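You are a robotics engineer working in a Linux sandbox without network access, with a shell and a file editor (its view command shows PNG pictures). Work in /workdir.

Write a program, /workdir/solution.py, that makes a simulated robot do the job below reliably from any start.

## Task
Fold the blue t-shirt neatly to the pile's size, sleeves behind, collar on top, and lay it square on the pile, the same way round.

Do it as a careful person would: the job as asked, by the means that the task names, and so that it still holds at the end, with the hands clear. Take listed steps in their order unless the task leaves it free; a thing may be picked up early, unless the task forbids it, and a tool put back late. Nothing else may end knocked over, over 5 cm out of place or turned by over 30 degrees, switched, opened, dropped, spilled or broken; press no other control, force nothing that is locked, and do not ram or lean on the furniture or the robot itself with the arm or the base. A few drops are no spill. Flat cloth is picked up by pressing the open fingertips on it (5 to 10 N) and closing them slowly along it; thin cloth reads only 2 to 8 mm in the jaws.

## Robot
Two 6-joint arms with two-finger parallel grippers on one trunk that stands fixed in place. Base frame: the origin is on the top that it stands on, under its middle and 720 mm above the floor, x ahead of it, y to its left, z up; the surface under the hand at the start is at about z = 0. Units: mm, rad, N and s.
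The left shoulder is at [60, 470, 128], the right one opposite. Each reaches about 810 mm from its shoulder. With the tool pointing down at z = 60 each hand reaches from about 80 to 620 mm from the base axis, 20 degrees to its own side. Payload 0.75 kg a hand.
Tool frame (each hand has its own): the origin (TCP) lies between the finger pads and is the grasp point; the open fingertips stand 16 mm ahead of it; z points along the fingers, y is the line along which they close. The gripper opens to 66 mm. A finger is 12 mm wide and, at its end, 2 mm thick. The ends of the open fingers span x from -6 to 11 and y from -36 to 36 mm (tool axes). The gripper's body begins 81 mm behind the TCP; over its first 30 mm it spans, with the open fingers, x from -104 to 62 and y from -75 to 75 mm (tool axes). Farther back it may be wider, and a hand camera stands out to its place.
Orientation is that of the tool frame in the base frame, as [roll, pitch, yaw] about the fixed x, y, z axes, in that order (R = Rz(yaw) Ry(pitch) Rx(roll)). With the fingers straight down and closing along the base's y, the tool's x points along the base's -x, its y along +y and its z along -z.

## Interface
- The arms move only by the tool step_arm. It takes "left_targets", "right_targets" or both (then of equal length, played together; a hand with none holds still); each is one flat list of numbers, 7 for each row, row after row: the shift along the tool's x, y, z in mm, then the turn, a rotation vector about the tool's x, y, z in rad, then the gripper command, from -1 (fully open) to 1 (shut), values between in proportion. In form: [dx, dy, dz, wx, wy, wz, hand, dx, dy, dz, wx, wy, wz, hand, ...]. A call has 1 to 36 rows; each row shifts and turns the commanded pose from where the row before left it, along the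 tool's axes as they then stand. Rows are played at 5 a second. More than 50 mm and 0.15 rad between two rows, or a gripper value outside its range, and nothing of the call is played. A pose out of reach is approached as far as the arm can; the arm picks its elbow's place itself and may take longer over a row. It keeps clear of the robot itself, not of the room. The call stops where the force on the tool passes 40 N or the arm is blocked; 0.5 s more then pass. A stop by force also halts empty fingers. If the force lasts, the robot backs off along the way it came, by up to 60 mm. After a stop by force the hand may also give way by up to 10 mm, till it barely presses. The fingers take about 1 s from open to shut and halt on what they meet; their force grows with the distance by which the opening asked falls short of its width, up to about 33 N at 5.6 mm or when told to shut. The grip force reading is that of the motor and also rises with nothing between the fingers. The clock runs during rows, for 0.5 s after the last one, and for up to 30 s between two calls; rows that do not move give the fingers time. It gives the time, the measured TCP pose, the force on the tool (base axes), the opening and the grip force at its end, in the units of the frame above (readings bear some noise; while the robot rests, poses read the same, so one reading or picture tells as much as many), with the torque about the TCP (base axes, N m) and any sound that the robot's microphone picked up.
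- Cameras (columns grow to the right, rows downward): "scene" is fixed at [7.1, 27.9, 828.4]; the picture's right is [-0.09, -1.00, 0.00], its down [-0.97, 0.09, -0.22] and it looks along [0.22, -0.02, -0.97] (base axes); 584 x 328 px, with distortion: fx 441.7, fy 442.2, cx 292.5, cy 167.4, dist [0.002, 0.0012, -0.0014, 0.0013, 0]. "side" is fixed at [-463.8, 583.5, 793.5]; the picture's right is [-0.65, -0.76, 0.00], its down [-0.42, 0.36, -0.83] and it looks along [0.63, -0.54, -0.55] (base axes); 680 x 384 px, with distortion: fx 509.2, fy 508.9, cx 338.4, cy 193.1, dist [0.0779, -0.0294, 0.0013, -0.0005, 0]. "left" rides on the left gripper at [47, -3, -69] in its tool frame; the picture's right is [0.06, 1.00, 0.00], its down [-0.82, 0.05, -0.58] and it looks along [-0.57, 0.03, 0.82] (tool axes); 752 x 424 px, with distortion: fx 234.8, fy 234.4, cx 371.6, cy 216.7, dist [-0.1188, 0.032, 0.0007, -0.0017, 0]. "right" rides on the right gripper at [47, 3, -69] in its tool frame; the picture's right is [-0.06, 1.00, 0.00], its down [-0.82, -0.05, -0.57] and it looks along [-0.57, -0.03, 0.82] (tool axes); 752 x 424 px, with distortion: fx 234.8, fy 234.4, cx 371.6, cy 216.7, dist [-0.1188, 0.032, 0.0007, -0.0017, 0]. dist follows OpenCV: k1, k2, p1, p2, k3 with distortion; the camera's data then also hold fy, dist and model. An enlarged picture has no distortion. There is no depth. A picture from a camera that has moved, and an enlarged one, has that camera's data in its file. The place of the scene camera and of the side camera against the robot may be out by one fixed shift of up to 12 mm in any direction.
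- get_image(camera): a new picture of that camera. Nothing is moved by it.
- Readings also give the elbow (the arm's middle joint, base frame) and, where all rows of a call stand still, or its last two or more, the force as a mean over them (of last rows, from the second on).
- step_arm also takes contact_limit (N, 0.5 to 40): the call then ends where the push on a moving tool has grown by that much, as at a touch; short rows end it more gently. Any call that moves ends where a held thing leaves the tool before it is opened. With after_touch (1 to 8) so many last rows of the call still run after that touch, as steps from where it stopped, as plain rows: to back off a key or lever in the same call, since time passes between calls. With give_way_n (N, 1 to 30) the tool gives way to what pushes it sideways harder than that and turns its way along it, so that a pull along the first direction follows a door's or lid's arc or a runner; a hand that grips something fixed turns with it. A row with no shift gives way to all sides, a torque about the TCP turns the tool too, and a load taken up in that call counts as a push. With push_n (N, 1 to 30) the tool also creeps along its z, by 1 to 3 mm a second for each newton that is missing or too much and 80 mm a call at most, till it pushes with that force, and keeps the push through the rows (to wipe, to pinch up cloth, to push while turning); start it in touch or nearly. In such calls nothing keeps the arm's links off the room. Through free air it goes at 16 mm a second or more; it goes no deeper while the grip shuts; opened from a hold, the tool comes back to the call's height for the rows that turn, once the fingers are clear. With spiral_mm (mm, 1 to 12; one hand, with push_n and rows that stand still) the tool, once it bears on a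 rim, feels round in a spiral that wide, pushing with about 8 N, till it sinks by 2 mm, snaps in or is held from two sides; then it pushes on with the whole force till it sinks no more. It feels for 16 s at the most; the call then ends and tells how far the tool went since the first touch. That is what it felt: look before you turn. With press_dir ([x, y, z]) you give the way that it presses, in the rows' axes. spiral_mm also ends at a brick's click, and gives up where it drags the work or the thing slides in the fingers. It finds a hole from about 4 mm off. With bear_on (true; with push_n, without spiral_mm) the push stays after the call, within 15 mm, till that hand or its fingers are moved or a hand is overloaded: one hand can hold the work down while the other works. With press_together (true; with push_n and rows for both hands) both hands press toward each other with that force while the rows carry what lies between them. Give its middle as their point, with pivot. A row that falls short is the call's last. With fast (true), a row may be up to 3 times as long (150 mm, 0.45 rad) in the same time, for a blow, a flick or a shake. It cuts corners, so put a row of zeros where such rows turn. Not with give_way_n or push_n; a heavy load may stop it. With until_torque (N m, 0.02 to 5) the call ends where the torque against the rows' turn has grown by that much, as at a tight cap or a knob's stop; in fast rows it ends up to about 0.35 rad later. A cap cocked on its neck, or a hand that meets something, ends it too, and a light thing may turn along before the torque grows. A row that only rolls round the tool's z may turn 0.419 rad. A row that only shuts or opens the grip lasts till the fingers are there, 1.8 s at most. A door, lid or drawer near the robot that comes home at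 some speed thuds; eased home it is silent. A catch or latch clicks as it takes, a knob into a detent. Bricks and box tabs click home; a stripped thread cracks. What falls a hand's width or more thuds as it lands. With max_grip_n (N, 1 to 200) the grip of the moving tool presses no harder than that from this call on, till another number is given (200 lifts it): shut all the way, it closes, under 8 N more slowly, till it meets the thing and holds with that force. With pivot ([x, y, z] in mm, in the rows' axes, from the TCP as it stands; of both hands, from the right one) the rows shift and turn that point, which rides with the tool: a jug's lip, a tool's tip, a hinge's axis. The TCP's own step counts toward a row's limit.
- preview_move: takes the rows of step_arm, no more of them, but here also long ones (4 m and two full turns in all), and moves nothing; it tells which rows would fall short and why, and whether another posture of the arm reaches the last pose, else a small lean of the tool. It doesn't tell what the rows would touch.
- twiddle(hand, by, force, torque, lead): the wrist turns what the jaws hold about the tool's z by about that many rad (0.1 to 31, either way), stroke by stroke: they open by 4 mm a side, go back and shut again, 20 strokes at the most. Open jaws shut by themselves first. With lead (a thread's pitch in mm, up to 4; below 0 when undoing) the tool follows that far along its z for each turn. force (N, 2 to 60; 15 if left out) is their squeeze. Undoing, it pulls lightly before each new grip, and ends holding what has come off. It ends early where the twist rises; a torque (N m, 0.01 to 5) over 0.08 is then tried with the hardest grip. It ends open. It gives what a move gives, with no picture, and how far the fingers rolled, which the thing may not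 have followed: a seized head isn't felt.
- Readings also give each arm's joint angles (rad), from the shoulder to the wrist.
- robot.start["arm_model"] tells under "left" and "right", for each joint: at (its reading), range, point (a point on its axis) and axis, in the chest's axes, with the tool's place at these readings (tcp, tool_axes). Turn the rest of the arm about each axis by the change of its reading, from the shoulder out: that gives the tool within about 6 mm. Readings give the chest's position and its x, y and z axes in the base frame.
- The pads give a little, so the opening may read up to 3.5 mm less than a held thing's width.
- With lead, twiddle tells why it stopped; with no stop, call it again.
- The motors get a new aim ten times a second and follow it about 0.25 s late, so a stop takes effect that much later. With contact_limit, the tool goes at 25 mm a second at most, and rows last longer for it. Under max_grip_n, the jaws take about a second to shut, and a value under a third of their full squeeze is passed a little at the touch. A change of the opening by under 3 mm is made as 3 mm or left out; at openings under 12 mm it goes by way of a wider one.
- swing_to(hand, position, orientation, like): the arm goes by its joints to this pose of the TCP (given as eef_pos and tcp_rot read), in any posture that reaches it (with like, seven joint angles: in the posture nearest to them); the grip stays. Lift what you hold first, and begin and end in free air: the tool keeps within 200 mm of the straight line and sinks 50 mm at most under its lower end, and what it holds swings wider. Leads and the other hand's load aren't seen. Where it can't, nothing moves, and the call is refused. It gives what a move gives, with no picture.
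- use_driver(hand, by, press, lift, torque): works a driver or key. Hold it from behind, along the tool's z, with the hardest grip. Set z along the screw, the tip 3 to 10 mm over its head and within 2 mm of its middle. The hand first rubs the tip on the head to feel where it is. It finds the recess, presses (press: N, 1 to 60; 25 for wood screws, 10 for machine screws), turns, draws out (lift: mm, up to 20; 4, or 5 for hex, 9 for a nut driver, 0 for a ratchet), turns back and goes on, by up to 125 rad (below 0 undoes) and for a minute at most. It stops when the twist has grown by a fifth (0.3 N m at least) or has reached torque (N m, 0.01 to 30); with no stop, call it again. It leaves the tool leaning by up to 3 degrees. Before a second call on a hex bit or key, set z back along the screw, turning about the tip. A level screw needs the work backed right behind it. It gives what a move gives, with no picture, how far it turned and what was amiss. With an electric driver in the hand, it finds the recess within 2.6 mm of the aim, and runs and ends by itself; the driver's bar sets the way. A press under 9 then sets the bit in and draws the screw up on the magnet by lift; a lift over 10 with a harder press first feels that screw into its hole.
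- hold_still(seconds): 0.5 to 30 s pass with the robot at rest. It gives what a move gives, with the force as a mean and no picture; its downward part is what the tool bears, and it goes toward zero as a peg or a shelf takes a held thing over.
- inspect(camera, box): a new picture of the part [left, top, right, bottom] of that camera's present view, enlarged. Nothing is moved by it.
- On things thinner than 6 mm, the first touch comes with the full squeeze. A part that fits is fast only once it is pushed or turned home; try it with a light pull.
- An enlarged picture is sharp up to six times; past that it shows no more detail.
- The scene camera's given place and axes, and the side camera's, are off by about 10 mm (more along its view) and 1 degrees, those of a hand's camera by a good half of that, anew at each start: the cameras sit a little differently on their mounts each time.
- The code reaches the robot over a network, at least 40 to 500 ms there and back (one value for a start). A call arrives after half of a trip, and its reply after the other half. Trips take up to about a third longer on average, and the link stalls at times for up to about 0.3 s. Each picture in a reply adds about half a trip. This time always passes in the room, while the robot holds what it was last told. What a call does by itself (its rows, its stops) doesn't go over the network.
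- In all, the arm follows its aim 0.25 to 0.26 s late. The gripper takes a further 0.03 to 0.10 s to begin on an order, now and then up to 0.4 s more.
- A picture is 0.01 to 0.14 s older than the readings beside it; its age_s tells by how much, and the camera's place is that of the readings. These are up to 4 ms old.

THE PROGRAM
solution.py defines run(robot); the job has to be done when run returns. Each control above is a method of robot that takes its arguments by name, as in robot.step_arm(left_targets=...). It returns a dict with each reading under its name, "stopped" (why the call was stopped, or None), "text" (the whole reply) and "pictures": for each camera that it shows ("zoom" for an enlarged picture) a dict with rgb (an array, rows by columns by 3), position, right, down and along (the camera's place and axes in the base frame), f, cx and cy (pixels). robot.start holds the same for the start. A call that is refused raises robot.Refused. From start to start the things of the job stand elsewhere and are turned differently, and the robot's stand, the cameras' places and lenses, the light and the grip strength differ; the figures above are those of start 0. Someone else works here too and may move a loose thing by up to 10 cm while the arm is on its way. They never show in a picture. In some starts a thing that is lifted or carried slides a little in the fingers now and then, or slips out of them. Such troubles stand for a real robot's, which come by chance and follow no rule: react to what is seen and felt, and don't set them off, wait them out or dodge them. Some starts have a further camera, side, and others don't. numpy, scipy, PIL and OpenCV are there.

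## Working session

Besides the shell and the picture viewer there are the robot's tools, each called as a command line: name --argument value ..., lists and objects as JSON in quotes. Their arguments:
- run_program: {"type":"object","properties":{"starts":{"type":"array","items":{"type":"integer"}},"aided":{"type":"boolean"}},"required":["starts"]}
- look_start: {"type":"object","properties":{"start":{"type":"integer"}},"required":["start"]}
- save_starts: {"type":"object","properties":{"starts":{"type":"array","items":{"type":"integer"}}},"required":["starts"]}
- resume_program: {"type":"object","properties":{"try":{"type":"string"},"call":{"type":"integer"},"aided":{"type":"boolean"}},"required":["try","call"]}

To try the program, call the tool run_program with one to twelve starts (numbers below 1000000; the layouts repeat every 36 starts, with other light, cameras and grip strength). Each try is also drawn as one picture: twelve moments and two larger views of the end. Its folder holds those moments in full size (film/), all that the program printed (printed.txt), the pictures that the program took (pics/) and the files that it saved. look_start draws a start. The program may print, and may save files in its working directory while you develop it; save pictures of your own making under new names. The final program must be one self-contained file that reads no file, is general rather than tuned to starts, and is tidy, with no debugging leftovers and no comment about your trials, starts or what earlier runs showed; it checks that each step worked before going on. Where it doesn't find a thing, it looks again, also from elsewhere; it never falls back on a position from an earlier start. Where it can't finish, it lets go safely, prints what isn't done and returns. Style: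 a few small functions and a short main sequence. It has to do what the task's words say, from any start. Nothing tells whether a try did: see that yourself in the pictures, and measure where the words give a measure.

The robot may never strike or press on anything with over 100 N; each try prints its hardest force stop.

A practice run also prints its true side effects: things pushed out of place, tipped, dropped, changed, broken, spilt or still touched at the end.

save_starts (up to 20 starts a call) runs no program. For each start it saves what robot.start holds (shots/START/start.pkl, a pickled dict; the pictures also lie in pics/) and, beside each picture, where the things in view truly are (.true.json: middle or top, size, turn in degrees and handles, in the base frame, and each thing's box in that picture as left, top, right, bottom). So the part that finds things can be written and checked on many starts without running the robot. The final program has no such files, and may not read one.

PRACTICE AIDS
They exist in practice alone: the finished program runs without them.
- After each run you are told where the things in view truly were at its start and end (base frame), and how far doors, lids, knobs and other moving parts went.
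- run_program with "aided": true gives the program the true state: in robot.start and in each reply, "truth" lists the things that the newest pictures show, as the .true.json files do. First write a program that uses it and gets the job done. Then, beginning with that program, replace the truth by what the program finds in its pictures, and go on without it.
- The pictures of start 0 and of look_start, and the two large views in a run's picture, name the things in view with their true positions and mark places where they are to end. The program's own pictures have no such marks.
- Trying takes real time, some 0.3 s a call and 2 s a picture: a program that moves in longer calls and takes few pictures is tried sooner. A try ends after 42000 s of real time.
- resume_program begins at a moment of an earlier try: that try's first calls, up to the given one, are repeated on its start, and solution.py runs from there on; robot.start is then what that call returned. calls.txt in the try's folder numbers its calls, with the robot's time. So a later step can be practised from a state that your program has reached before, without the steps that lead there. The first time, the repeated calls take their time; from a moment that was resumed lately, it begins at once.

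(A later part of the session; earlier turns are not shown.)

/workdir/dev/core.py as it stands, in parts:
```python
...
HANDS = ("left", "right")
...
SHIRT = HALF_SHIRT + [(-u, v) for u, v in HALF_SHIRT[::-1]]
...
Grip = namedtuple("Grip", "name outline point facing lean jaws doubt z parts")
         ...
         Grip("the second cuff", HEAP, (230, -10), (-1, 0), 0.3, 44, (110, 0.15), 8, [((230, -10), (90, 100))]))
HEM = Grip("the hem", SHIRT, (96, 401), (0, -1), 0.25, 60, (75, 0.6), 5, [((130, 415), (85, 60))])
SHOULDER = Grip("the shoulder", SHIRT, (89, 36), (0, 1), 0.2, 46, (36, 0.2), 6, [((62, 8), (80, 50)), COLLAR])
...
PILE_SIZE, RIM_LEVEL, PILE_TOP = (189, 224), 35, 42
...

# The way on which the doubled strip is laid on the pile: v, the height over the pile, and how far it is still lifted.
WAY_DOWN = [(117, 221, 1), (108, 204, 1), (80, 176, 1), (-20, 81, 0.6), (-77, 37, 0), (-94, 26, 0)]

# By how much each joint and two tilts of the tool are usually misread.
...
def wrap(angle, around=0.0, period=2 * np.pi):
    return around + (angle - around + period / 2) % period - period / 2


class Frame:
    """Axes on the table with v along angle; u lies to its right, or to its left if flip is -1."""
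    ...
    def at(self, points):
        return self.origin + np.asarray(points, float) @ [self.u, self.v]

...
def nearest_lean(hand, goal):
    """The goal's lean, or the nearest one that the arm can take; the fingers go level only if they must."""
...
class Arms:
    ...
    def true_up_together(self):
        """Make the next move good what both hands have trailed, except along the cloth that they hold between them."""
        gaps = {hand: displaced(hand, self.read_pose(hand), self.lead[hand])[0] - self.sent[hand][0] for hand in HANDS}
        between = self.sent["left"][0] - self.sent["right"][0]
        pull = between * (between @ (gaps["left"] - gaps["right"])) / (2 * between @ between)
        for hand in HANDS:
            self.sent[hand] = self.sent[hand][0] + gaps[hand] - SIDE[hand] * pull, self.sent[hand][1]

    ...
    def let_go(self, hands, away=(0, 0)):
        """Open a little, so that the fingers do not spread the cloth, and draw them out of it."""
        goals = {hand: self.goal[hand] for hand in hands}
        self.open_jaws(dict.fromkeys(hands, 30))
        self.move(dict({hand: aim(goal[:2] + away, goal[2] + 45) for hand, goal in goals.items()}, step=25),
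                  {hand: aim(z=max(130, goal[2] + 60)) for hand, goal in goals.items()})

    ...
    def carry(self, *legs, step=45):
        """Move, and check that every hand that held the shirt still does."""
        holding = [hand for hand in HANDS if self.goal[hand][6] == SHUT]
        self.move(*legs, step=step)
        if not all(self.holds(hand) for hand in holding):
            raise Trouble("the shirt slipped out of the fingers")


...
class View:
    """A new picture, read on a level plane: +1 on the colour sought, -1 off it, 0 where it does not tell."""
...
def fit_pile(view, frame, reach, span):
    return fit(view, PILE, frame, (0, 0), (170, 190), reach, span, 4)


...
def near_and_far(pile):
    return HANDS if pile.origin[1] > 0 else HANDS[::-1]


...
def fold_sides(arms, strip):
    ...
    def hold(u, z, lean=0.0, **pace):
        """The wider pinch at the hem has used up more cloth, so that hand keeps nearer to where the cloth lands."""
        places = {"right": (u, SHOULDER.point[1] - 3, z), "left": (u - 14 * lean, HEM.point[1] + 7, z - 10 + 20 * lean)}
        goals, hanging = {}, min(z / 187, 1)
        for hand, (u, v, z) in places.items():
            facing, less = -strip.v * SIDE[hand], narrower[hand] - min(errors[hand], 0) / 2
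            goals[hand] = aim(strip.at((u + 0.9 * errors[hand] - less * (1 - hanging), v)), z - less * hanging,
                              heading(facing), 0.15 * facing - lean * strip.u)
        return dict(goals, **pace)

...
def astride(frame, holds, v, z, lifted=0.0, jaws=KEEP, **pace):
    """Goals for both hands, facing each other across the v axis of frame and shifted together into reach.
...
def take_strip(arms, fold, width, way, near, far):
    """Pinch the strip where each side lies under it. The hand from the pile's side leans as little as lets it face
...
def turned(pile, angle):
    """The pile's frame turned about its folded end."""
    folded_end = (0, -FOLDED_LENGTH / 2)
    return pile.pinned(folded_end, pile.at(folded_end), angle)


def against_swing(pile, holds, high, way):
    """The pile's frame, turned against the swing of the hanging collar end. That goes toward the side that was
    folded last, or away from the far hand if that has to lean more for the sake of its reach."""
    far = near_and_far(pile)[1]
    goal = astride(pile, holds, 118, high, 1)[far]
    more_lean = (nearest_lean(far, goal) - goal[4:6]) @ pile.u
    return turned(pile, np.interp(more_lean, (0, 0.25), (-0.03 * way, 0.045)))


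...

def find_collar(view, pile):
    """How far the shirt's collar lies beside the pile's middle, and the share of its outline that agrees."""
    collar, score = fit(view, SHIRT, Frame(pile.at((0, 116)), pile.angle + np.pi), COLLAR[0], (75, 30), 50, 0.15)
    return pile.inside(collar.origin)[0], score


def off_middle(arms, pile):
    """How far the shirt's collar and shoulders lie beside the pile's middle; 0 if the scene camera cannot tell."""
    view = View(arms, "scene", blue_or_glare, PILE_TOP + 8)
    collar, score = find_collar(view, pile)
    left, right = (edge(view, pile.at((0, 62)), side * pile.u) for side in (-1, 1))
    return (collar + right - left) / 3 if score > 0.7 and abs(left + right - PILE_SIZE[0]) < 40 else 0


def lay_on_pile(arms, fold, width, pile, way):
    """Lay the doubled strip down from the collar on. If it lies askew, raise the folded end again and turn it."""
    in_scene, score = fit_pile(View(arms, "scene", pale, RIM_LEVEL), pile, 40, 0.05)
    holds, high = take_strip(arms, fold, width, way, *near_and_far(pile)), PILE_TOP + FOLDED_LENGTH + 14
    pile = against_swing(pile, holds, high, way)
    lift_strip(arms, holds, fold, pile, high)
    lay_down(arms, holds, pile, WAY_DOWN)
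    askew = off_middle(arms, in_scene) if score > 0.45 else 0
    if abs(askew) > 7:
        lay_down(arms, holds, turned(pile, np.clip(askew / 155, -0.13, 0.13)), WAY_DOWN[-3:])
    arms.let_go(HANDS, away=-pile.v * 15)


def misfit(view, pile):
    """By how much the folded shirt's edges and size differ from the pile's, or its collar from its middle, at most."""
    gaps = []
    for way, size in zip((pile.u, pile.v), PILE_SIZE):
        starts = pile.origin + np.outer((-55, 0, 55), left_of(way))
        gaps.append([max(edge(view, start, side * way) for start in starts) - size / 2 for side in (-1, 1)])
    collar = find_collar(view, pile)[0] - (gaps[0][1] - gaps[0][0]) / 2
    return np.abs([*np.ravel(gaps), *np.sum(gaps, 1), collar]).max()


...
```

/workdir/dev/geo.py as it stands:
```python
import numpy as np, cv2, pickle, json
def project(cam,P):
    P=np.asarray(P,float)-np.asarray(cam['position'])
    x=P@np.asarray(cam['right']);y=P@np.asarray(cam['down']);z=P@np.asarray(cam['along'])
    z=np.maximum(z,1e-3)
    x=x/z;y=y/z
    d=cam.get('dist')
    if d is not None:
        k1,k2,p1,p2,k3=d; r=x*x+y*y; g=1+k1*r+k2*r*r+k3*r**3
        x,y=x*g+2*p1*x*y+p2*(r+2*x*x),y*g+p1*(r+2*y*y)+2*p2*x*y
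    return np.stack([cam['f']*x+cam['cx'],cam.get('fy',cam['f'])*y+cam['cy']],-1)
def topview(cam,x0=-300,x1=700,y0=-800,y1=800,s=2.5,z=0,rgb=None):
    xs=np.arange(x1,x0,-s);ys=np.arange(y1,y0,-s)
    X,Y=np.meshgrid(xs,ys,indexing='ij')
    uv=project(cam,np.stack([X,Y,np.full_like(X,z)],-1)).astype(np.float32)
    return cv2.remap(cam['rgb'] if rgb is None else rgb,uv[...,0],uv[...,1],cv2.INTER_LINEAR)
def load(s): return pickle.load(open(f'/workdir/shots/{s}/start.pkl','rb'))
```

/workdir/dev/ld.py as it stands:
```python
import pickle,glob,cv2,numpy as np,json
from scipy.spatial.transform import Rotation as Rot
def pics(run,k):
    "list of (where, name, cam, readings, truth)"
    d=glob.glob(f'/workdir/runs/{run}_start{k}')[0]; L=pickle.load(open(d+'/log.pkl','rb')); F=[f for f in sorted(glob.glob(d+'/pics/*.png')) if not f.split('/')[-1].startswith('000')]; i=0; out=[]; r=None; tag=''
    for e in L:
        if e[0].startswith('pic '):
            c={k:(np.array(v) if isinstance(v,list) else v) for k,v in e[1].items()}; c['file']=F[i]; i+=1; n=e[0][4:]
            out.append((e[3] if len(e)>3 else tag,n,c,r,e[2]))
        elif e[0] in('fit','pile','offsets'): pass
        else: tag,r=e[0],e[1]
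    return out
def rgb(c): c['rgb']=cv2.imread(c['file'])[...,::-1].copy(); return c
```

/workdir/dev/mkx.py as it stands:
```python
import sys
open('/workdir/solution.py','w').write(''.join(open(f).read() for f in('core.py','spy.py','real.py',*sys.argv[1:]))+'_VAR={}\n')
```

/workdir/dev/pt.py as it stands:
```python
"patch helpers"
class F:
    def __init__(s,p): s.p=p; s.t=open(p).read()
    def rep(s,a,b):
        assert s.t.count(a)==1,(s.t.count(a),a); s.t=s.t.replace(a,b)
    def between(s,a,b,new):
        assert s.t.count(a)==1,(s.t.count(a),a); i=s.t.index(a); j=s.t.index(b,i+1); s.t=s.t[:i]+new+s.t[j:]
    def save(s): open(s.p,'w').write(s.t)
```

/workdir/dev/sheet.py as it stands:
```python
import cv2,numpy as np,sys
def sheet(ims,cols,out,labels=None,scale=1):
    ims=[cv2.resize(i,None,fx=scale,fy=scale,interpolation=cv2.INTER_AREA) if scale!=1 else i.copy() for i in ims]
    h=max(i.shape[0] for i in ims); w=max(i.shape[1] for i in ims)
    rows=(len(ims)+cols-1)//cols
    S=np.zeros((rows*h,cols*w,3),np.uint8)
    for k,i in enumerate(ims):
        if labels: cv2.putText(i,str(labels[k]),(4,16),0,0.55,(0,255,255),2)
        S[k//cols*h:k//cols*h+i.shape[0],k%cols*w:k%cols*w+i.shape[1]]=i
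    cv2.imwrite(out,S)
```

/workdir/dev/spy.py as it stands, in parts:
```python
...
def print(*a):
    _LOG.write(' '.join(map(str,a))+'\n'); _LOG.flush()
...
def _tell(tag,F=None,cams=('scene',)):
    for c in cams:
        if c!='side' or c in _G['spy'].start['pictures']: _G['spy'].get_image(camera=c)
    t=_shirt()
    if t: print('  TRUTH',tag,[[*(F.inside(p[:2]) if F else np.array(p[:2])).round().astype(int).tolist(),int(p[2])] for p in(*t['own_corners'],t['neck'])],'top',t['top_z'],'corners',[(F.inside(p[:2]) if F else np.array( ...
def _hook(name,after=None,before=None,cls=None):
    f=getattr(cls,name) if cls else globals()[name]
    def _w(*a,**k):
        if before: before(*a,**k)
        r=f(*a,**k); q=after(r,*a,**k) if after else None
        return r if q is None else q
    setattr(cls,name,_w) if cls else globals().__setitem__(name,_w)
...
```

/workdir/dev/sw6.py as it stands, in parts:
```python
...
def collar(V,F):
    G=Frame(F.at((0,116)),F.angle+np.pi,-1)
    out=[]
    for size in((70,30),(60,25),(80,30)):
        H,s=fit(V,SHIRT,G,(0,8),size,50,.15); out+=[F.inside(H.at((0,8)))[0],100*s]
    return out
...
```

```bash
cd /workdir/dev; cat > of2.py <<'E'
from off import *
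import re
R=[]
for run in '040 041 042 045 047 052 057 058'.split():
  for d in sorted(glob.glob(f'/workdir/runs/{run}_*')):
    k=d.split('start')[-1]; T=open(d+'/log.txt').read(); L=pickle.load(open(d+'/log.pkl','rb'))
    m=re.findall(r'TRUTH (?:laid0|end) (\[\[.*?\]\]) top ([\d.]+) corners (.*)',T)
    if not m: continue
    own,c=np.array(eval(m[0][0])),np.array(eval(m[0][2]))
    F=Frame(*[x[1:] for x in L if x[0]=='pile'][-1]); A=F.v[0]>0
    hi=c[np.argsort(c[:,1])[2:]]; lo=c[np.argsort(c[:,1])[:2]]
    R.append((int(A),int(k)%36,run,int(k),own[4,0],hi[:,0].mean(),lo[:,0].mean(),np.ptp(hi[:,0])))
for r in sorted(R): print('BA'[r[0]],'L%2d %s %3d neck %4d collar end %4d fold end %4d w %d'%r[1:])
for A in(0,1):
  for runs in (('040','041','042','045','047'),('052','057','058')):
    X=np.array([r[4:] for r in R if r[0]==A and r[2] in runs],float); print('BA'[A],runs,len(X),np.median(X,0),X.mean(0).round(1),X.std(0).round(1))
E
python3 of2.py; timeout 550 python3 cs.py 053 054 056
```

```text
B L 4 040 292 neck   20 collar end   14 fold end   -6 w 176
B L 4 045 364 neck   16 collar end    3 fold end    3 w 190
B L 5 040 293 neck  -20 collar end    9 fold end   -4 w 171
B L 5 041 329 neck   17 collar end  -23 fold end   -8 w 181
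B L 5 042 365 neck  -45 collar end   -4 fold end   -4 w 177
B L 5 045 365 neck  -23 collar end  -32 fold end  -11 w 186
B L 5 047 365 neck    6 collar end   10 fold end    0 w 204
B L 5 047 401 neck   -4 collar end    6 fold end   -4 w 177
B L 5 052 437 neck  -36 collar end  -14 fold end   -4 w 203
B L 5 052 473 neck  -27 collar end  -11 fold end   -2 w 200
B L 5 057 509 neck  -15 collar end  -19 fold end    2 w 167
B L 5 058 437 neck  -17 collar end   -9 fold end   -3 w 189
B L 9 042 369 neck   45 collar end    6 fold end    8 w 168
B L 9 045 369 neck    5 collar end    8 fold end    2 w 184
B L 9 057 513 neck   26 collar end    3 fold end    1 w 173
B L 9 058 513 neck    2 collar end    1 fold end    1 w 193
B L10 042 370 neck    1 collar end   -1 fold end    6 w 189
B L10 045 370 neck   11 collar end    6 fold end    3 w 167
B L10 047 406 neck   22 collar end    2 fold end    4 w 204
B L10 057 514 neck   12 collar end    1 fold end   -7 w 190
B L10 058 406 neck   10 collar end   18 fold end    2 w 170
B L11 041 335 neck   11 collar end   10 fold end   -9 w 191
B L11 045 335 neck  -10 collar end   -8 fold end    2 w 160
B L11 047 407 neck    7 collar end   15 fold end    0 w 189
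B L11 057 515 neck   -2 collar end   -8 fold end   -4 w 175
B L11 058 515 neck   27 collar end   15 fold end   -1 w 176
B L18 040 306 neck    2 collar end  -15 fold end    2 w 188
B L18 041 342 neck  -15 collar end   -5 fold end    5 w 194
B L18 042 378 neck  -14 collar end  -21 fold end    8 w 163
B L18 045 378 neck  -41 collar end  -18 fold end    9 w 178
B L18 047 306 neck  -28 collar end  -15 fold end    0 w 184
B L18 047 378 neck   -9 collar end   -8 fold end   -1 w 177
B L18 047 414 neck  -13 collar end  -14 fold end    9 w 181
B L18 052 450 neck  -31 collar end  -11 fold end   -1 w 195
B L18 057 486 neck   -5 collar end    2 fold end   -3 w 208
B L18 058 450 neck  -10 collar end  -15 fold end   -6 w 161
B L20 040 308 neck   18 collar end   -5 fold end    6 w 202
B L20 041 344 neck    8 collar end  -11 fold end   -3 w 188
B L20 042 380 neck   11 collar end  -10 fold end    3 w 190
B L20 045 380 neck    5 collar end    9 fold end    8 w 183
B L20 047 416 neck    9 collar end   -9 fold end    6 w 174
B L20 057 488 neck  -13 collar end   -6 fold end    4 w 184
B L26 042 386 neck    8 collar end   -2 fold end    4 w 180
B L26 045 386 neck    9 collar end    3 fold end    3 w 185
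B L27 040 315 neck    2 collar end  -13 fold end   -5 w 217
B L27 041 351 neck   24 collar end    6 fold end   -2 w 183
B L27 042 387 neck   -2 collar end   21 fold end   -6 w 158
B L27 045 387 neck  -11 collar end   -3 fold end    0 w 171
B L27 052 423 neck    9 collar end    1 fold end   -3 w 194
B L27 058 351 neck    3 collar end    0 fold end   -1 w 169
B L28 040 316 neck    5 collar end  -10 fold end    3 w 191
B L28 041 352 neck   -3 collar end  -25 fold end    6 w 165
B L28 052 424 neck  -12 collar end  -13 fold end    2 w 175
B L28 058 280 neck    3 collar end   -4 fold end   -4 w 184
B L29 040 317 neck    1 collar end  -13 fold end  -17 w 178
B L29 041 353 neck   17 collar end    8 fold end  -16 w 171
B L29 045 317 neck   15 collar end    4 fold end  -11 w 186
B L29 052 425 neck   -7 collar end   -2 fold end   -8 w 186
B L29 057 497 neck    7 collar end  -15 fold end  -11 w 147
B L30 040 318 neck  -11 collar end  -20 fold end   21 w 194
B L30 041 354 neck   17 collar end   27 fold end   13 w 190
B L30 042 390 neck   15 collar end    5 fold end    4 w 175
B L30 045 390 neck   10 collar end    0 fold end    6 w 192
B L30 052 426 neck    6 collar end    6 fold end    9 w 190
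B L30 058 282 neck   -5 collar end   -6 fold end   -3 w 174
B L31 040 319 neck   23 collar end   13 fold end    0 w 197
B L32 041 356 neck   16 collar end    2 fold end    3 w 188
B L32 047 356 neck   19 collar end    8 fold end    2 w 195
B L32 057 500 neck   10 collar end    0 fold end   -2 w 192
B L33 040 321 neck    1 collar end  -11 fold end   -2 w 177
B L33 042 393 neck    9 collar end   -5 fold end   -3 w 199
B L33 045 393 neck    8 collar end   -7 fold end    0 w 184
B L33 052 429 neck    8 collar end   -2 fold end    6 w 162
A L 1 042 361 neck   -9 collar end  -14 fold end   -3 w 168
A L 1 057 505 neck   -9 collar end  -13 fold end    3 w 198
A L 3 052 435 neck    6 collar end    3 fold end    4 w 159
A L 6 040 294 neck  -58 collar end  -37 fold end   -1 w 167
A L 6 041 330 neck  -18 collar end  -13 fold end    6 w 183
A L 6 047 294 neck   11 collar end   11 fold end    9 w 174
A L 6 058 294 neck  -15 collar end   -8 fold end   -5 w 159
A L 7 041 331 neck  -11 collar end   -6 fold end    6 w 179
A L 7 057 511 neck   -8 collar end  -15 fold end    5 w 169
A L 8 057 512 neck    9 collar end    0 fold end    0 w 201
A L12 042 372 neck    4 collar end    2 fold end    6 w 178
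A L12 052 444 neck    2 collar end    7 fold end    3 w 167
A L14 058 266 neck    4 collar end  -11 fold end    1 w 181
A L16 047 412 neck    6 collar end    0 fold end   -1 w 204
A L16 052 448 neck    6 collar end   -8 fold end    2 w 177
A L16 057 484 neck    9 collar end    1 fold end   -7 w 182
A L17 042 377 neck    6 collar end    2 fold end    2 w 163
A L17 047 413 neck   30 collar end   22 fold end    4 w 200
A L17 058 413 neck   -1 collar end   -6 fold end    0 w 177
A L21 040 309 neck   -1 collar end    1 fold end   -3 w 183
A L21 052 417 neck    9 collar end   14 fold end   -1 w 179
A L22 041 346 neck   -3 collar end    0 fold end    4 w 188
A L23 058 275 neck  -19 collar end   11 fold end   -6 w 165
B ('040', '041', '042', '045', '047') 49 [  7.  -2.   2. 184.] [  3.3  -2.3   0.8 183.5] [16.6 12.5  7.1 11.9]
B ('052', '057', '058') 24 [  0.   -3.   -2.2 184. ] [ -2.4  -3.8  -1.5 181.5] [15.7  9.2  4.5 14.5]
A ('040', '041', '042', '045', '047') 11 [ -1.   0.   4. 179.] [ -3.9  -3.    2.6 180.6] [21.  14.6  4.1 12.4]
A ('052', '057', '058') 12 [  3.   -3.5   0.8 177. ] [ -0.6  -2.2  -0.1 176.2] [ 9.4  9.5  3.9 12.9]
A L 0 056 504 strip  90  80 (0.84) packet 111  87 (0.84) collar at   9 fold  89  85 turn   0 | off strip   4 packet  12
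A L 1 056 505 strip  98  88 (0.89) packet  82  93 (0.77) collar at -11 fold  79  85 turn   2 | off strip   4 packet  -5
A L 2 056 506 strip  71  91 (0.87) packet 104  86 (0.80) collar at  14 fold  90  87 turn  -2 | off strip  -9 packet   8
A L 3 056 507 strip  85  83 (0.89) packet  99  95 (0.88) collar at  -2 fold  85  85 turn   2 | off strip   1 packet   2
A L 6 056 510 strip  86  87 (0.90) packet  86 107 (0.87) collar at  -9 fold  84  97 turn   2 | off strip   0 packet -10
A L 7 056 511 strip  76  96 (0.92) packet  83  88 (0.87) collar at   3 fold  78  88 turn  -2 | off strip -10 packet  -2
A L 8 056 512 strip  79  97 (0.85) packet 112  94 (0.91) collar at   7 fold  93  87 turn   0 | off strip  -9 packet   9
A L12 053 480 strip  97  88 (0.90) packet 113  82 (0.93) collar at  12 fold  91  91 turn  -2 | off strip   4 packet  15
A L13 053 481 strip  67  85 (0.87) packet  65 110 (0.79) collar at -19 fold  85  76 turn  -5 | off strip  -9 packet -22
A L14 053 482 strip  88  86 (0.84) packet 101  90 (0.85) collar at   2 fold  90  86 turn   0 | off strip   1 packet   5
A L15 053 483 strip  86  82 (0.87) packet 106  80 (0.75) collar at   7 fold  83  87 turn   2 | off strip   2 packet  13
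A L16 053 484 strip  69  99 (0.89) packet  88  99 (0.85) collar at   8 fold  72  93 turn  -2 | off strip -14 packet  -5
A L17 053 485 strip  87  97 (0.81) packet 101  95 (0.89) collar at  10 fold  88  93 turn  -2 | off strip  -5 packet   2
A L19 053 487 strip  84  93 (0.86) packet 105  84 (0.92) collar at   4 fold  84  91 turn  -2 | off strip  -4 packet  10
A L21 053 489 strip  87  86 (0.91) packet 100  82 (0.91) collar at  13 fold  91  86 turn   0 | off strip   0 packet   9
A L22 053 490 strip  98  91 (0.86) packet 101  89 (0.90) collar at  10 fold  93  93 turn  -2 | off strip   3 packet   6
A L23 053 491 strip  76  89 (0.87) packet  88  94 (0.88) collar at -13 fold  91  83 turn   2 | off strip  -6 packet  -3
A L24 054 492 strip  85  90 (0.92) packet  93  86 (0.87) collar at   8 fold  93  85 turn  -2 | off strip  -2 packet   3
A L25 054 493 strip  75  87 (0.87) packet  71 108 (0.91) collar at -28 fold  80  82 turn   5 | off strip  -6 packet -18
A L34 054 502 strip  86  86 (0.75) packet 119  88 (0.90) collar at   8 fold  86  89 turn  -2 | off strip   0 packet  15
A L35 054 503 strip  83  83 (0.92) packet 105  94 (0.90) collar at  10 fold  80  87 turn  -2 | off strip   0 packet   5
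B L 4 056 508 strip  90  83 (0.84) packet 102  82 (0.86) collar at  10 fold  92  90 turn   0 | off strip   3 packet  10
B L 5 056 509 strip  83 101 (0.79) packet  90 102 (0.92) collar at -10 fold  86  85 turn   5 | off strip  -9 packet  -6
B L 9 056 513 strip  84  88 (0.90) packet 102  92 (0.91) collar at  18 fold  85  91 turn  -5 | off strip  -2 packet   5
B L10 056 514 strip  88  92 (0.85) packet  86  90 (0.91) collar at  -6 fold  77  90 turn   2 | off strip  -2 packet  -2
B L11 056 515 strip  82  81 (0.85) packet 102  76 (0.88) collar at  34 fold  79  92 turn  -5 | off strip   0 packet  12
B L18 053 486 strip  85  91 (0.94) packet  90 110 (0.83) collar at  -8 fold  93  88 turn   5 | off strip  -3 packet -10
B L20 053 488 strip  87  89 (0.90) packet  98 114 (0.92) collar at  -2 fold  82  93 turn   2 | off strip  -1 packet  -7
B L26 054 494 strip  91  81 (0.85) packet 105  92 (0.91) collar at  20 fold  94  91 turn  -5 | off strip   5 packet   6
B L27 054 495 strip  84  86 (0.94) packet  90  83 (0.91) collar at  -2 fold  92  86 turn   0 | off strip  -1 packet   3
B L28 054 496 strip  91  86 (0.92) packet  96 101 (0.90) collar at  -1 fold  79  96 turn   5 | off strip   2 packet  -2
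B L29 054 497 strip  88  83 (0.87) packet  84  95 (0.87) collar at   6 fold  89  70 turn  -2 | off strip   2 packet  -5
B L30 054 498 strip  89  90 (0.80) packet  86 107 (0.86) collar at  -2 fold  70  92 turn   0 | off strip   0 packet -10
B L31 054 499 strip  82  85 (0.86) packet  93  90 (0.91) collar at   8 fold  82  90 turn  -2 | off strip  -1 packet   1
B L32 054 500 strip  80  77 (0.87) packet 105  89 (0.91) collar at  14 fold  76  90 turn   0 | off strip   1 packet   7
B L33 054 501 strip  92  76 (0.84) packet 104 101 (0.88) collar at   6 fold  86  90 turn   0 | off strip   7 packet   1
```

```bash
cd /workdir/dev; cat real.py; cat x59.py; cat spy.py | head -60; cat r59.py
```

```text
def _setup(s):
    def stage(tag,F=lambda r,*a:r): return lambda r,*a:_tell(tag,F(r,*a))
    _hook('spread',stage('spread')); _hook('lay_collar',stage('collar'))
    _hook('fold_sides',lambda r,a,f:_tell('strip',_G.pop('strip')),lambda a,f:_G.__setitem__('strip',f))
    _hook('carry',lambda r,*a,**k:_tell('lay',_G['strip'],('scene','side')) if 'strip' in _G and LAYPICS else None,cls=Arms)
    _hook('measure_strip',lambda r,a,f:_tell('fold',r[0],()))
    _hook('take_strip',lambda r,*a:print('HOLDS',r))
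    _hook('landing_errors',lambda r,*a:print('errors',r))
    v=_VAR.get(round(float(np.sum(s.start['left_eef_pos'])+np.sum(s.start['right_eef_pos'])),1),{}); globals().update(v); print('VARIANT',v)
def _finish(s):
    a=_G['arms']; P=_pile(); print('FINISH'); _tell('end',P,('scene','side'))
    n,f=near_and_far(P); look_at_pile(a,n,P,340,0,0,0); _tell('end',P,()); a.park([n]); look_at_pile(a,f,P,260,.9,0,0); a.park([f])
LAYPICS=True

# injected first error, so that the correction is always exercised
def _askew(r,pile,*a):
    _G['true']=pile; t=.075*(1 if int(abs(_G['spy'].start['left_eef_pos'][0])*10)%2 else -1); print('  INJECT',t); return turned(r,t)
_hook('against_swing',_askew)
def _laid(r,arms,*a):
    _G['n']=_G.get('n',-1)+1; _tell('laid%d'%_G['n'],_G['true'],('scene',))
_hook('lay_down',_laid)
_hook('off_middle',lambda r,*a:print('  ASKEW',r) or (12 if _G['spy'].dry else None))
LAYPICS=False


# ======================= dev only =======================
import sys as _sys, time as _time, pickle as _pickle, traceback as _tb
np.set_printoptions(suppress=True,precision=1,linewidth=200)
_LOG=open('log.txt','w'); _REC=[]; _G={}
def print(*a):
    _LOG.write(' '.join(map(str,a))+'\n'); _LOG.flush()
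_BODY=np.array([[x,y,z] for x in np.linspace(-104,62,6) for y in np.linspace(-75,75,5) for z in(-81,-111)]+[[x,y,z] for x in(47,85) for y in(-22,22) for z in(-55,-100)]+[[x,y,z] for x in(-30,30) for y in(-30,30) for z in(-160,-200,-230)]+[[0,y,z] for y in(-36,36) for z in(-40,16)])
_W={}
def _where():
    f=_sys._getframe(2); n=[]
    while f and f.f_code.co_name not in('run','_run'):
        if f.f_code.co_name not in('move','carry','picture','__init__','<dictcomp>','<listcomp>','_w','<lambda>','fold_shirt','carry_exactly'): n.append(f.f_code.co_name)
        f=f.f_back
    return '.'.join(n[::-1])
def _warn(tag,poses):
    P={h:p+R.apply(_BODY) for h,(p,R) in poses.items()}; d={'hands':np.linalg.norm(P['left'][:,None]-P['right'],axis=2).min()-30}
    for h,Q in P.items():
        x=np.interp(Q[:,2],[100,420],[0,-100]); d['pole'+h[0]]=(np.hypot(Q[:,0]-x,Q[:,1])-np.where(Q[:,2]<105,48,22)).min()-20
        d['window'+h[0]]=570-Q[:,0].max(); d['base'+h[0]]=np.linalg.norm((Q-ARM_ROOT[h])[:,:2],axis=1).min()-70
    for k,v in d.items():
        if v<_W.get((tag,k),0): _W[tag,k]=v
class Spy:
    def __init__(s,robot): s.r=robot; s.start=robot.start; s.Refused=robot.Refused; s.truth=robot.start.get('truth'); s.n=0; s.dry=type(robot).__name__=='Fake'
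    def step_arm(s,**a):
        tag=_where(); t0=_time.time(); A=_G['arms']; r=s.r.step_arm(**a); s.n+=1
        print('%d %s wall %.0f clock %s %s'%(s.n,tag,_time.time()-t0,r.get('clock'),r['stopped'] or ''))
        for h in HANDS:
            if h+'_targets' in a:
                R=Rotation.from_euler('xyz',r[h+'_tcp_rot']); M=R.as_matrix()
                print('    %s cmd %s off %s rot %s tilt %.0f cross %.0f F %s w %.1f gf %.0f'%(h[0],A.sent[h][0].round(),r[h+'_eef_pos']-A.sent[h][0],np.degrees((R*A.sent[h][1].inv()).as_rotvec()),np.degrees(np.arccos(np.clip(-M[2,2],-1,1))),np.degrees(np.arcsin(M[2,1])),r[h+'_force'],r[h+'_gripper_width'],r[h+'_grip_force']))
        x=[e for e in r['text'].split('chest axes')[1].split('\n')[1:] if e.strip()]+[e for e in r['text'].split('clock')[0].split('\n') if e.strip() and not s.dry]
        if x and x!=_G.get('x'): print('    TEXT',' '.join(x)[:400])
        _G['x']=x; _REC.append((tag,{k:v for k,v in r.items() if k not in('text','pictures')},dict(A.goal)))
        return r
    def get_image(s,camera):
        r=s.r.get_image(camera=camera); s.n+=1
        if r.get('truth'): s.truth=r['truth']
        _REC.append(('pic '+camera,{k:v for k,v in r['pictures'][camera].items() if k!='rgb'},r.get('truth'),_where())); return r
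    def __getattr__(s,k): return getattr(s.r,k)
def _shirt():
    T=[t for t in _G['spy'].truth or [] if 'blue' in t['name']]; return T[0] if T else None
def _pile():
    if _G['spy'].dry and 'pile' not in _G: _G['pile']=Frame((75,215),np.radians(151))
    T=sorted([t for t in _G['spy'].truth or [] if 'folded' in t['name']],key=lambda t:-t['centre'][2])
    if T and T[0]['centre'][2]>25: _G['pile']=Frame(T[0]['centre'][:2],np.radians(T[0]['yaw']+90))
    return _G.get('pile')
def _tell(tag,F=None,cams=('scene',)):
    for c in cams:
        if c!='side' or c in _G['spy'].start['pictures']: _G['spy'].get_image(camera=c)
    t=_shirt()
    if t: print('  TRUTH',tag,[[*(F.inside(p[:2]) if F else np.array(p[:2])).round().astype(int).tolist(),int(p[2])] for p in(*t['own_corners'],t['neck'])],'top',t['top_z'],'corners',[(F.inside(p[:2]) if F else np.array(p[:2])).round().astype(int).tolist() for p in t['corners']])
def _hook(name,after=None,before=None,cls=None):
    f=getattr(cls,name) if cls else globals()[name]
    def _w(*a,**k):
        if before: before(*a,**k)
        r=f(*a,**k); q=after(r,*a,**k) if after else None
        return r if q is None else q
    setattr(cls,name,_w) if cls else globals().__setitem__(name,_w)
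from off import *
import re,pk
run=sys.argv[1]
for d in sorted(glob.glob(f'/workdir/runs/{run}_*')):
    k=d.split('start')[-1]; T=open(d+'/log.txt').read(); L=pickle.load(open(d+'/log.pkl','rb')); P=pics(run,k); S=Still()
    F=Frame(*[e[1:] for e in L if e[0]=='pile'][-1]); B=[p for p in P if p[1]=='scene' and 'lay_on_pile' in p[0]]
    seen,sc=fit_pile(S.view(B[0],pale,RIM_LEVEL),F,40,.05); out=[]
    O=[np.array(eval(x)) for x in re.findall(r'TRUTH laid\d (\[\[.*?\]\]) top',T)]
    for p,o in zip([p for p in B if '_laid' in p[0]],O):
        V=S.view(p,blue_or_glare,50); c,s=find_collar(V,seen); l,r=(edge(V,seen.at((0,62)),q*seen.u) for q in(-1,1))
        out.append('c %3d/%3d m %3d w %3d hem %3d %3d'%(o[4,0],c,(r-l)/2,r+l,o[0,0],o[1,0]))
    f=np.array(eval(re.findall(r'TRUTH fold (\[\[.*?\]\]) top',T)[0])); E,ends,_=pk.packet(run,k)
    g=[e[1] for e in L if e[0].endswith('press_and_shut') and 'take_strip' in e[0]]; hs=near_and_far(F)
    print(k,'L%2d'%(int(k)%36),'pile %.2f'%sc,'inj',re.findall(r'INJECT (\S+)',T),'askew',[round(float(x)) for x in re.findall(r'ASKEW (\S+)',T)],' -> '.join(out),'| strip hem %d %d'%(f[0,0],f[1,0]),'grip N/F',[g[-1][h+'_gripper_width'] for h in hs],'| final',E.sum(1).astype(int),E.max(0).astype(int),np.int32(ends),re.findall('Not done.*',T))
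```

```bash
cd /workdir/dev; cp core_v22.py core.py; python3 - <<'E'
from pt import F
f=F('core.py')
f.rep('''# The way on which the doubled strip is laid on the pile: v, the height over the pile, and how far it is still lifted.
WAY_DOWN = [(117, 221, 1), (108, 204, 1), (80, 176, 1), (-20, 81, 0.6), (-77, 37, 0), (-94, 26, 0)]
''','''# Where the doubled strip hangs over the pile, and its way down from there: v, z and how far it is still lifted.
HANGING = (118, 285, 1)
WAY_DOWN = [(117, 263, 1), (108, 246, 1), (80, 218, 1), (-20, 123, 0.6), (-77, 79, 0), (-94, 68, 0)]
''')
f.rep('HEM = Grip("the hem", SHIRT, (96, 401)','HEM = Grip("the hem", SHIRT, (90, 401)')
f.rep('(u - 14 * lean, HEM.point[1] + 7, z - 10 + 20 * lean)','(u - 26 * lean, HEM.point[1] + 7, z - 16 + 32 * lean)')
f.between('def against_swing','def find_collar','''def against_swing(pile, holds, way):
    """The pile's frame, turned against the swing of the hanging collar end. That goes toward the side that was
    folded last, or away from the far hand if that has to lean more for the sake of its reach."""
    far = near_and_far(pile)[1]
    goal = astride(pile, holds, *HANGING)[far]
    more_lean = (nearest_lean(far, goal) - goal[4:6]) @ pile.u
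    return turned(pile, np.interp(more_lean, (0, 0.25), (-0.03 * way, 0.045)))


def lift_strip(arms, holds, fold, pile):
    """Lift the strip across its middle, so that it hangs doubled, and bring it over the pile's collar."""
    v, z, _ = HANGING
    first, last, turn = fold.at((0, 110 if pile.v[0] > 0 else 0)), pile.at((0, v)), wrap(pile.angle - fold.angle)
    arms.carry(astride(fold, holds, 10, 82, step=25),
               *[astride(Frame(first + (last - first) * share, fold.angle + turn * share), holds, 0, z, share)
                 for share in np.linspace(0, 1, 5)], step=30)


def lay_down(arms, holds, pile):
    for place in WAY_DOWN:
        arms.true_up_together()
        arms.carry(astride(pile, holds, *place, rows=3), step=25)


''')
f.between('def lay_on_pile','def misfit','''def lay_on_pile(arms, fold, width, pile, way):
    """Lay the doubled strip down from the collar on. If it lies askew, lift it again and lay it turned."""
    in_scene, score = fit_pile(View(arms, "scene", pale, RIM_LEVEL), pile, 40, 0.05)
    holds = take_strip(arms, fold, width, way, *near_and_far(pile))
    pile = against_swing(pile, holds, way)
    lift_strip(arms, holds, fold, pile)
    lay_down(arms, holds, pile)
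    askew = off_middle(arms, in_scene) if score > 0.45 else 0
    if abs(askew) > 12:
        pile = turned(pile, np.clip(askew / 170, -0.12, 0.12))
        arms.carry(*[astride(pile, holds, *place) for place in (*WAY_DOWN[-2::-1], HANGING)], step=30)
        lay_down(arms, holds, pile)
    arms.let_go(HANDS, away=-pile.v * 15)


''')
f.save()
E
diff core_v22.py core.py; cat > x60.py <<'E'

def _keep(r,pile,*a): _G['true']=pile
_hook('against_swing',_keep)
def _laid(r,arms,*a):
    _G['n']=_G.get('n',-1)+1; _tell('laid%d'%_G['n'],_G['true'],('scene',))
_hook('lay_down',_laid)
_hook('off_middle',lambda r,*a:print('  ASKEW',r) or (15 if _G['spy'].dry else None))
LAYPICS=False
E
python3 mkx.py x60.py; for k in 0 5; do python3 fake.py $k 2>/dev/null; grep -c CRASH /tmp/log.txt; grep -E "ASKEW|Not done|lay_down" /tmp/log.txt | tail -16; done
```

```text
39c39
< HEM = Grip("the hem", SHIRT, (96, 401), (0, -1), 0.25, 60, (75, 0.6), 5, [((130, 415), (85, 60))])
---
> HEM = Grip("the hem", SHIRT, (90, 401), (0, -1), 0.25, 60, (75, 0.6), 5, [((130, 415), (85, 60))])
54,55c54,56
< # The way on which the doubled strip is laid on the pile: v, the height over the pile, and how far it is still lifted.
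< WAY_DOWN = [(117, 221, 1), (108, 204, 1), (80, 176, 1), (-20, 81, 0.6), (-77, 37, 0), (-94, 26, 0)]
---
> # Where the doubled strip hangs over the pile, and its way down from there: v, z and how far it is still lifted.
> HANGING = (118, 285, 1)
> WAY_DOWN = [(117, 263, 1), (108, 246, 1), (80, 218, 1), (-20, 123, 0.6), (-77, 79, 0), (-94, 68, 0)]
733c734
<         places = {"right": (u, SHOULDER.point[1] - 3, z), "left": (u - 14 * lean, HEM.point[1] + 7, z - 10 + 20 * lean)}
---
>         places = {"right": (u, SHOULDER.point[1] - 3, z), "left": (u - 26 * lean, HEM.point[1] + 7, z - 16 + 32 * lean)}
810c811
< def against_swing(pile, holds, high, way):
---
> def against_swing(pile, holds, way):
814c815
<     goal = astride(pile, holds, 118, high, 1)[far]
---
>     goal = astride(pile, holds, *HANGING)[far]
819c820
< def lift_strip(arms, holds, fold, pile, high):
---
> def lift_strip(arms, holds, fold, pile):
821c822,823
<     first, last, turn = fold.at((0, 110 if pile.v[0] > 0 else 0)), pile.at((0, 118)), wrap(pile.angle - fold.angle)
---
>     v, z, _ = HANGING
>     first, last, turn = fold.at((0, 110 if pile.v[0] > 0 else 0)), pile.at((0, v)), wrap(pile.angle - fold.angle)
823c825
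<                *[astride(Frame(first + (last - first) * share, fold.angle + turn * share), holds, 0, high, share)
---
>                *[astride(Frame(first + (last - first) * share, fold.angle + turn * share), holds, 0, z, share)
827,828c829,830
< def lay_down(arms, holds, pile, path):
<     for v, z, lifted in path:
---
> def lay_down(arms, holds, pile):
>     for place in WAY_DOWN:
830c832
<         arms.carry(astride(pile, holds, v, PILE_TOP + z, lifted, rows=3), step=25)
---
>         arms.carry(astride(pile, holds, *place, rows=3), step=25)
848c850
<     """Lay the doubled strip down from the collar on. If it lies askew, raise the folded end again and turn it."""
---
>     """Lay the doubled strip down from the collar on. If it lies askew, lift it again and lay it turned."""
850,853c852,855
<     holds, high = take_strip(arms, fold, width, way, *near_and_far(pile)), PILE_TOP + FOLDED_LENGTH + 14
<     pile = against_swing(pile, holds, high, way)
<     lift_strip(arms, holds, fold, pile, high)
<     lay_down(arms, holds, pile, WAY_DOWN)
---
>     holds = take_strip(arms, fold, width, way, *near_and_far(pile))
>     pile = against_swing(pile, holds, way)
>     lift_strip(arms, holds, fold, pile)
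>     lay_down(arms, holds, pile)
855,856c857,860
<     if abs(askew) > 7:
<         lay_down(arms, holds, turned(pile, np.clip(askew / 155, -0.13, 0.13)), WAY_DOWN[-3:])
---
>     if abs(askew) > 12:
>         pile = turned(pile, np.clip(askew / 170, -0.12, 0.12))
>         arms.carry(*[astride(pile, holds, *place) for place in (*WAY_DOWN[-2::-1], HANGING)], step=30)
>         lay_down(arms, holds, pile)
0
123 lay_on_pile.lay_down wall 0 clock 153.3 
124 lay_on_pile.lay_down wall 0 clock 154.4 
125 lay_on_pile.lay_down wall 0 clock 155.5 
126 lay_on_pile.lay_down wall 0 clock 157.2 
127 lay_on_pile.lay_down wall 0 clock 158.3 
128 lay_on_pile.lay_down wall 0 clock 159.4 
  ASKEW 0
132 lay_on_pile.lay_down wall 0 clock 163.6 
133 lay_on_pile.lay_down wall 0 clock 164.7 
134 lay_on_pile.lay_down wall 0 clock 165.8 
135 lay_on_pile.lay_down wall 0 clock 167.5 
136 lay_on_pile.lay_down wall 0 clock 168.6 
137 lay_on_pile.lay_down wall 0 clock 169.7 
Not done: the shirt's size, edges or collar are more than 25 mm from where they belong
0
123 lay_on_pile.lay_down wall 0 clock 153.9 
124 lay_on_pile.lay_down wall 0 clock 155.0 
125 lay_on_pile.lay_down wall 0 clock 156.1 
126 lay_on_pile.lay_down wall 0 clock 157.8 
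127 lay_on_pile.lay_down wall 0 clock 158.9 
128 lay_on_pile.lay_down wall 0 clock 160.0 
  ASKEW 0
132 lay_on_pile.lay_down wall 0 clock 164.2 
133 lay_on_pile.lay_down wall 0 clock 165.3 
134 lay_on_pile.lay_down wall 0 clock 166.4 
135 lay_on_pile.lay_down wall 0 clock 168.1 
136 lay_on_pile.lay_down wall 0 clock 169.2 
137 lay_on_pile.lay_down wall 0 clock 170.3 
Not done: the shirt's size, edges or collar are more than 25 mm from where they belong
WARN take.home_in/polel:-37 take.pinch/polel:-42 take.pinch.press_and_shut/polel:-42 spread/polel:-36 lay_on_pile.lift_strip/basel:-67 lay_on_pile.lift_strip/poler:-11 lay_on_pile.lay_down/basel:-61 lay_on_pile.lay_down/poler:-11 lay_on_pile/poler:-13 lay_on_pile/basel:-53
```

```bash
cd /workdir/dev; cp core.py core_v23.py
```

```text
(no output)
```

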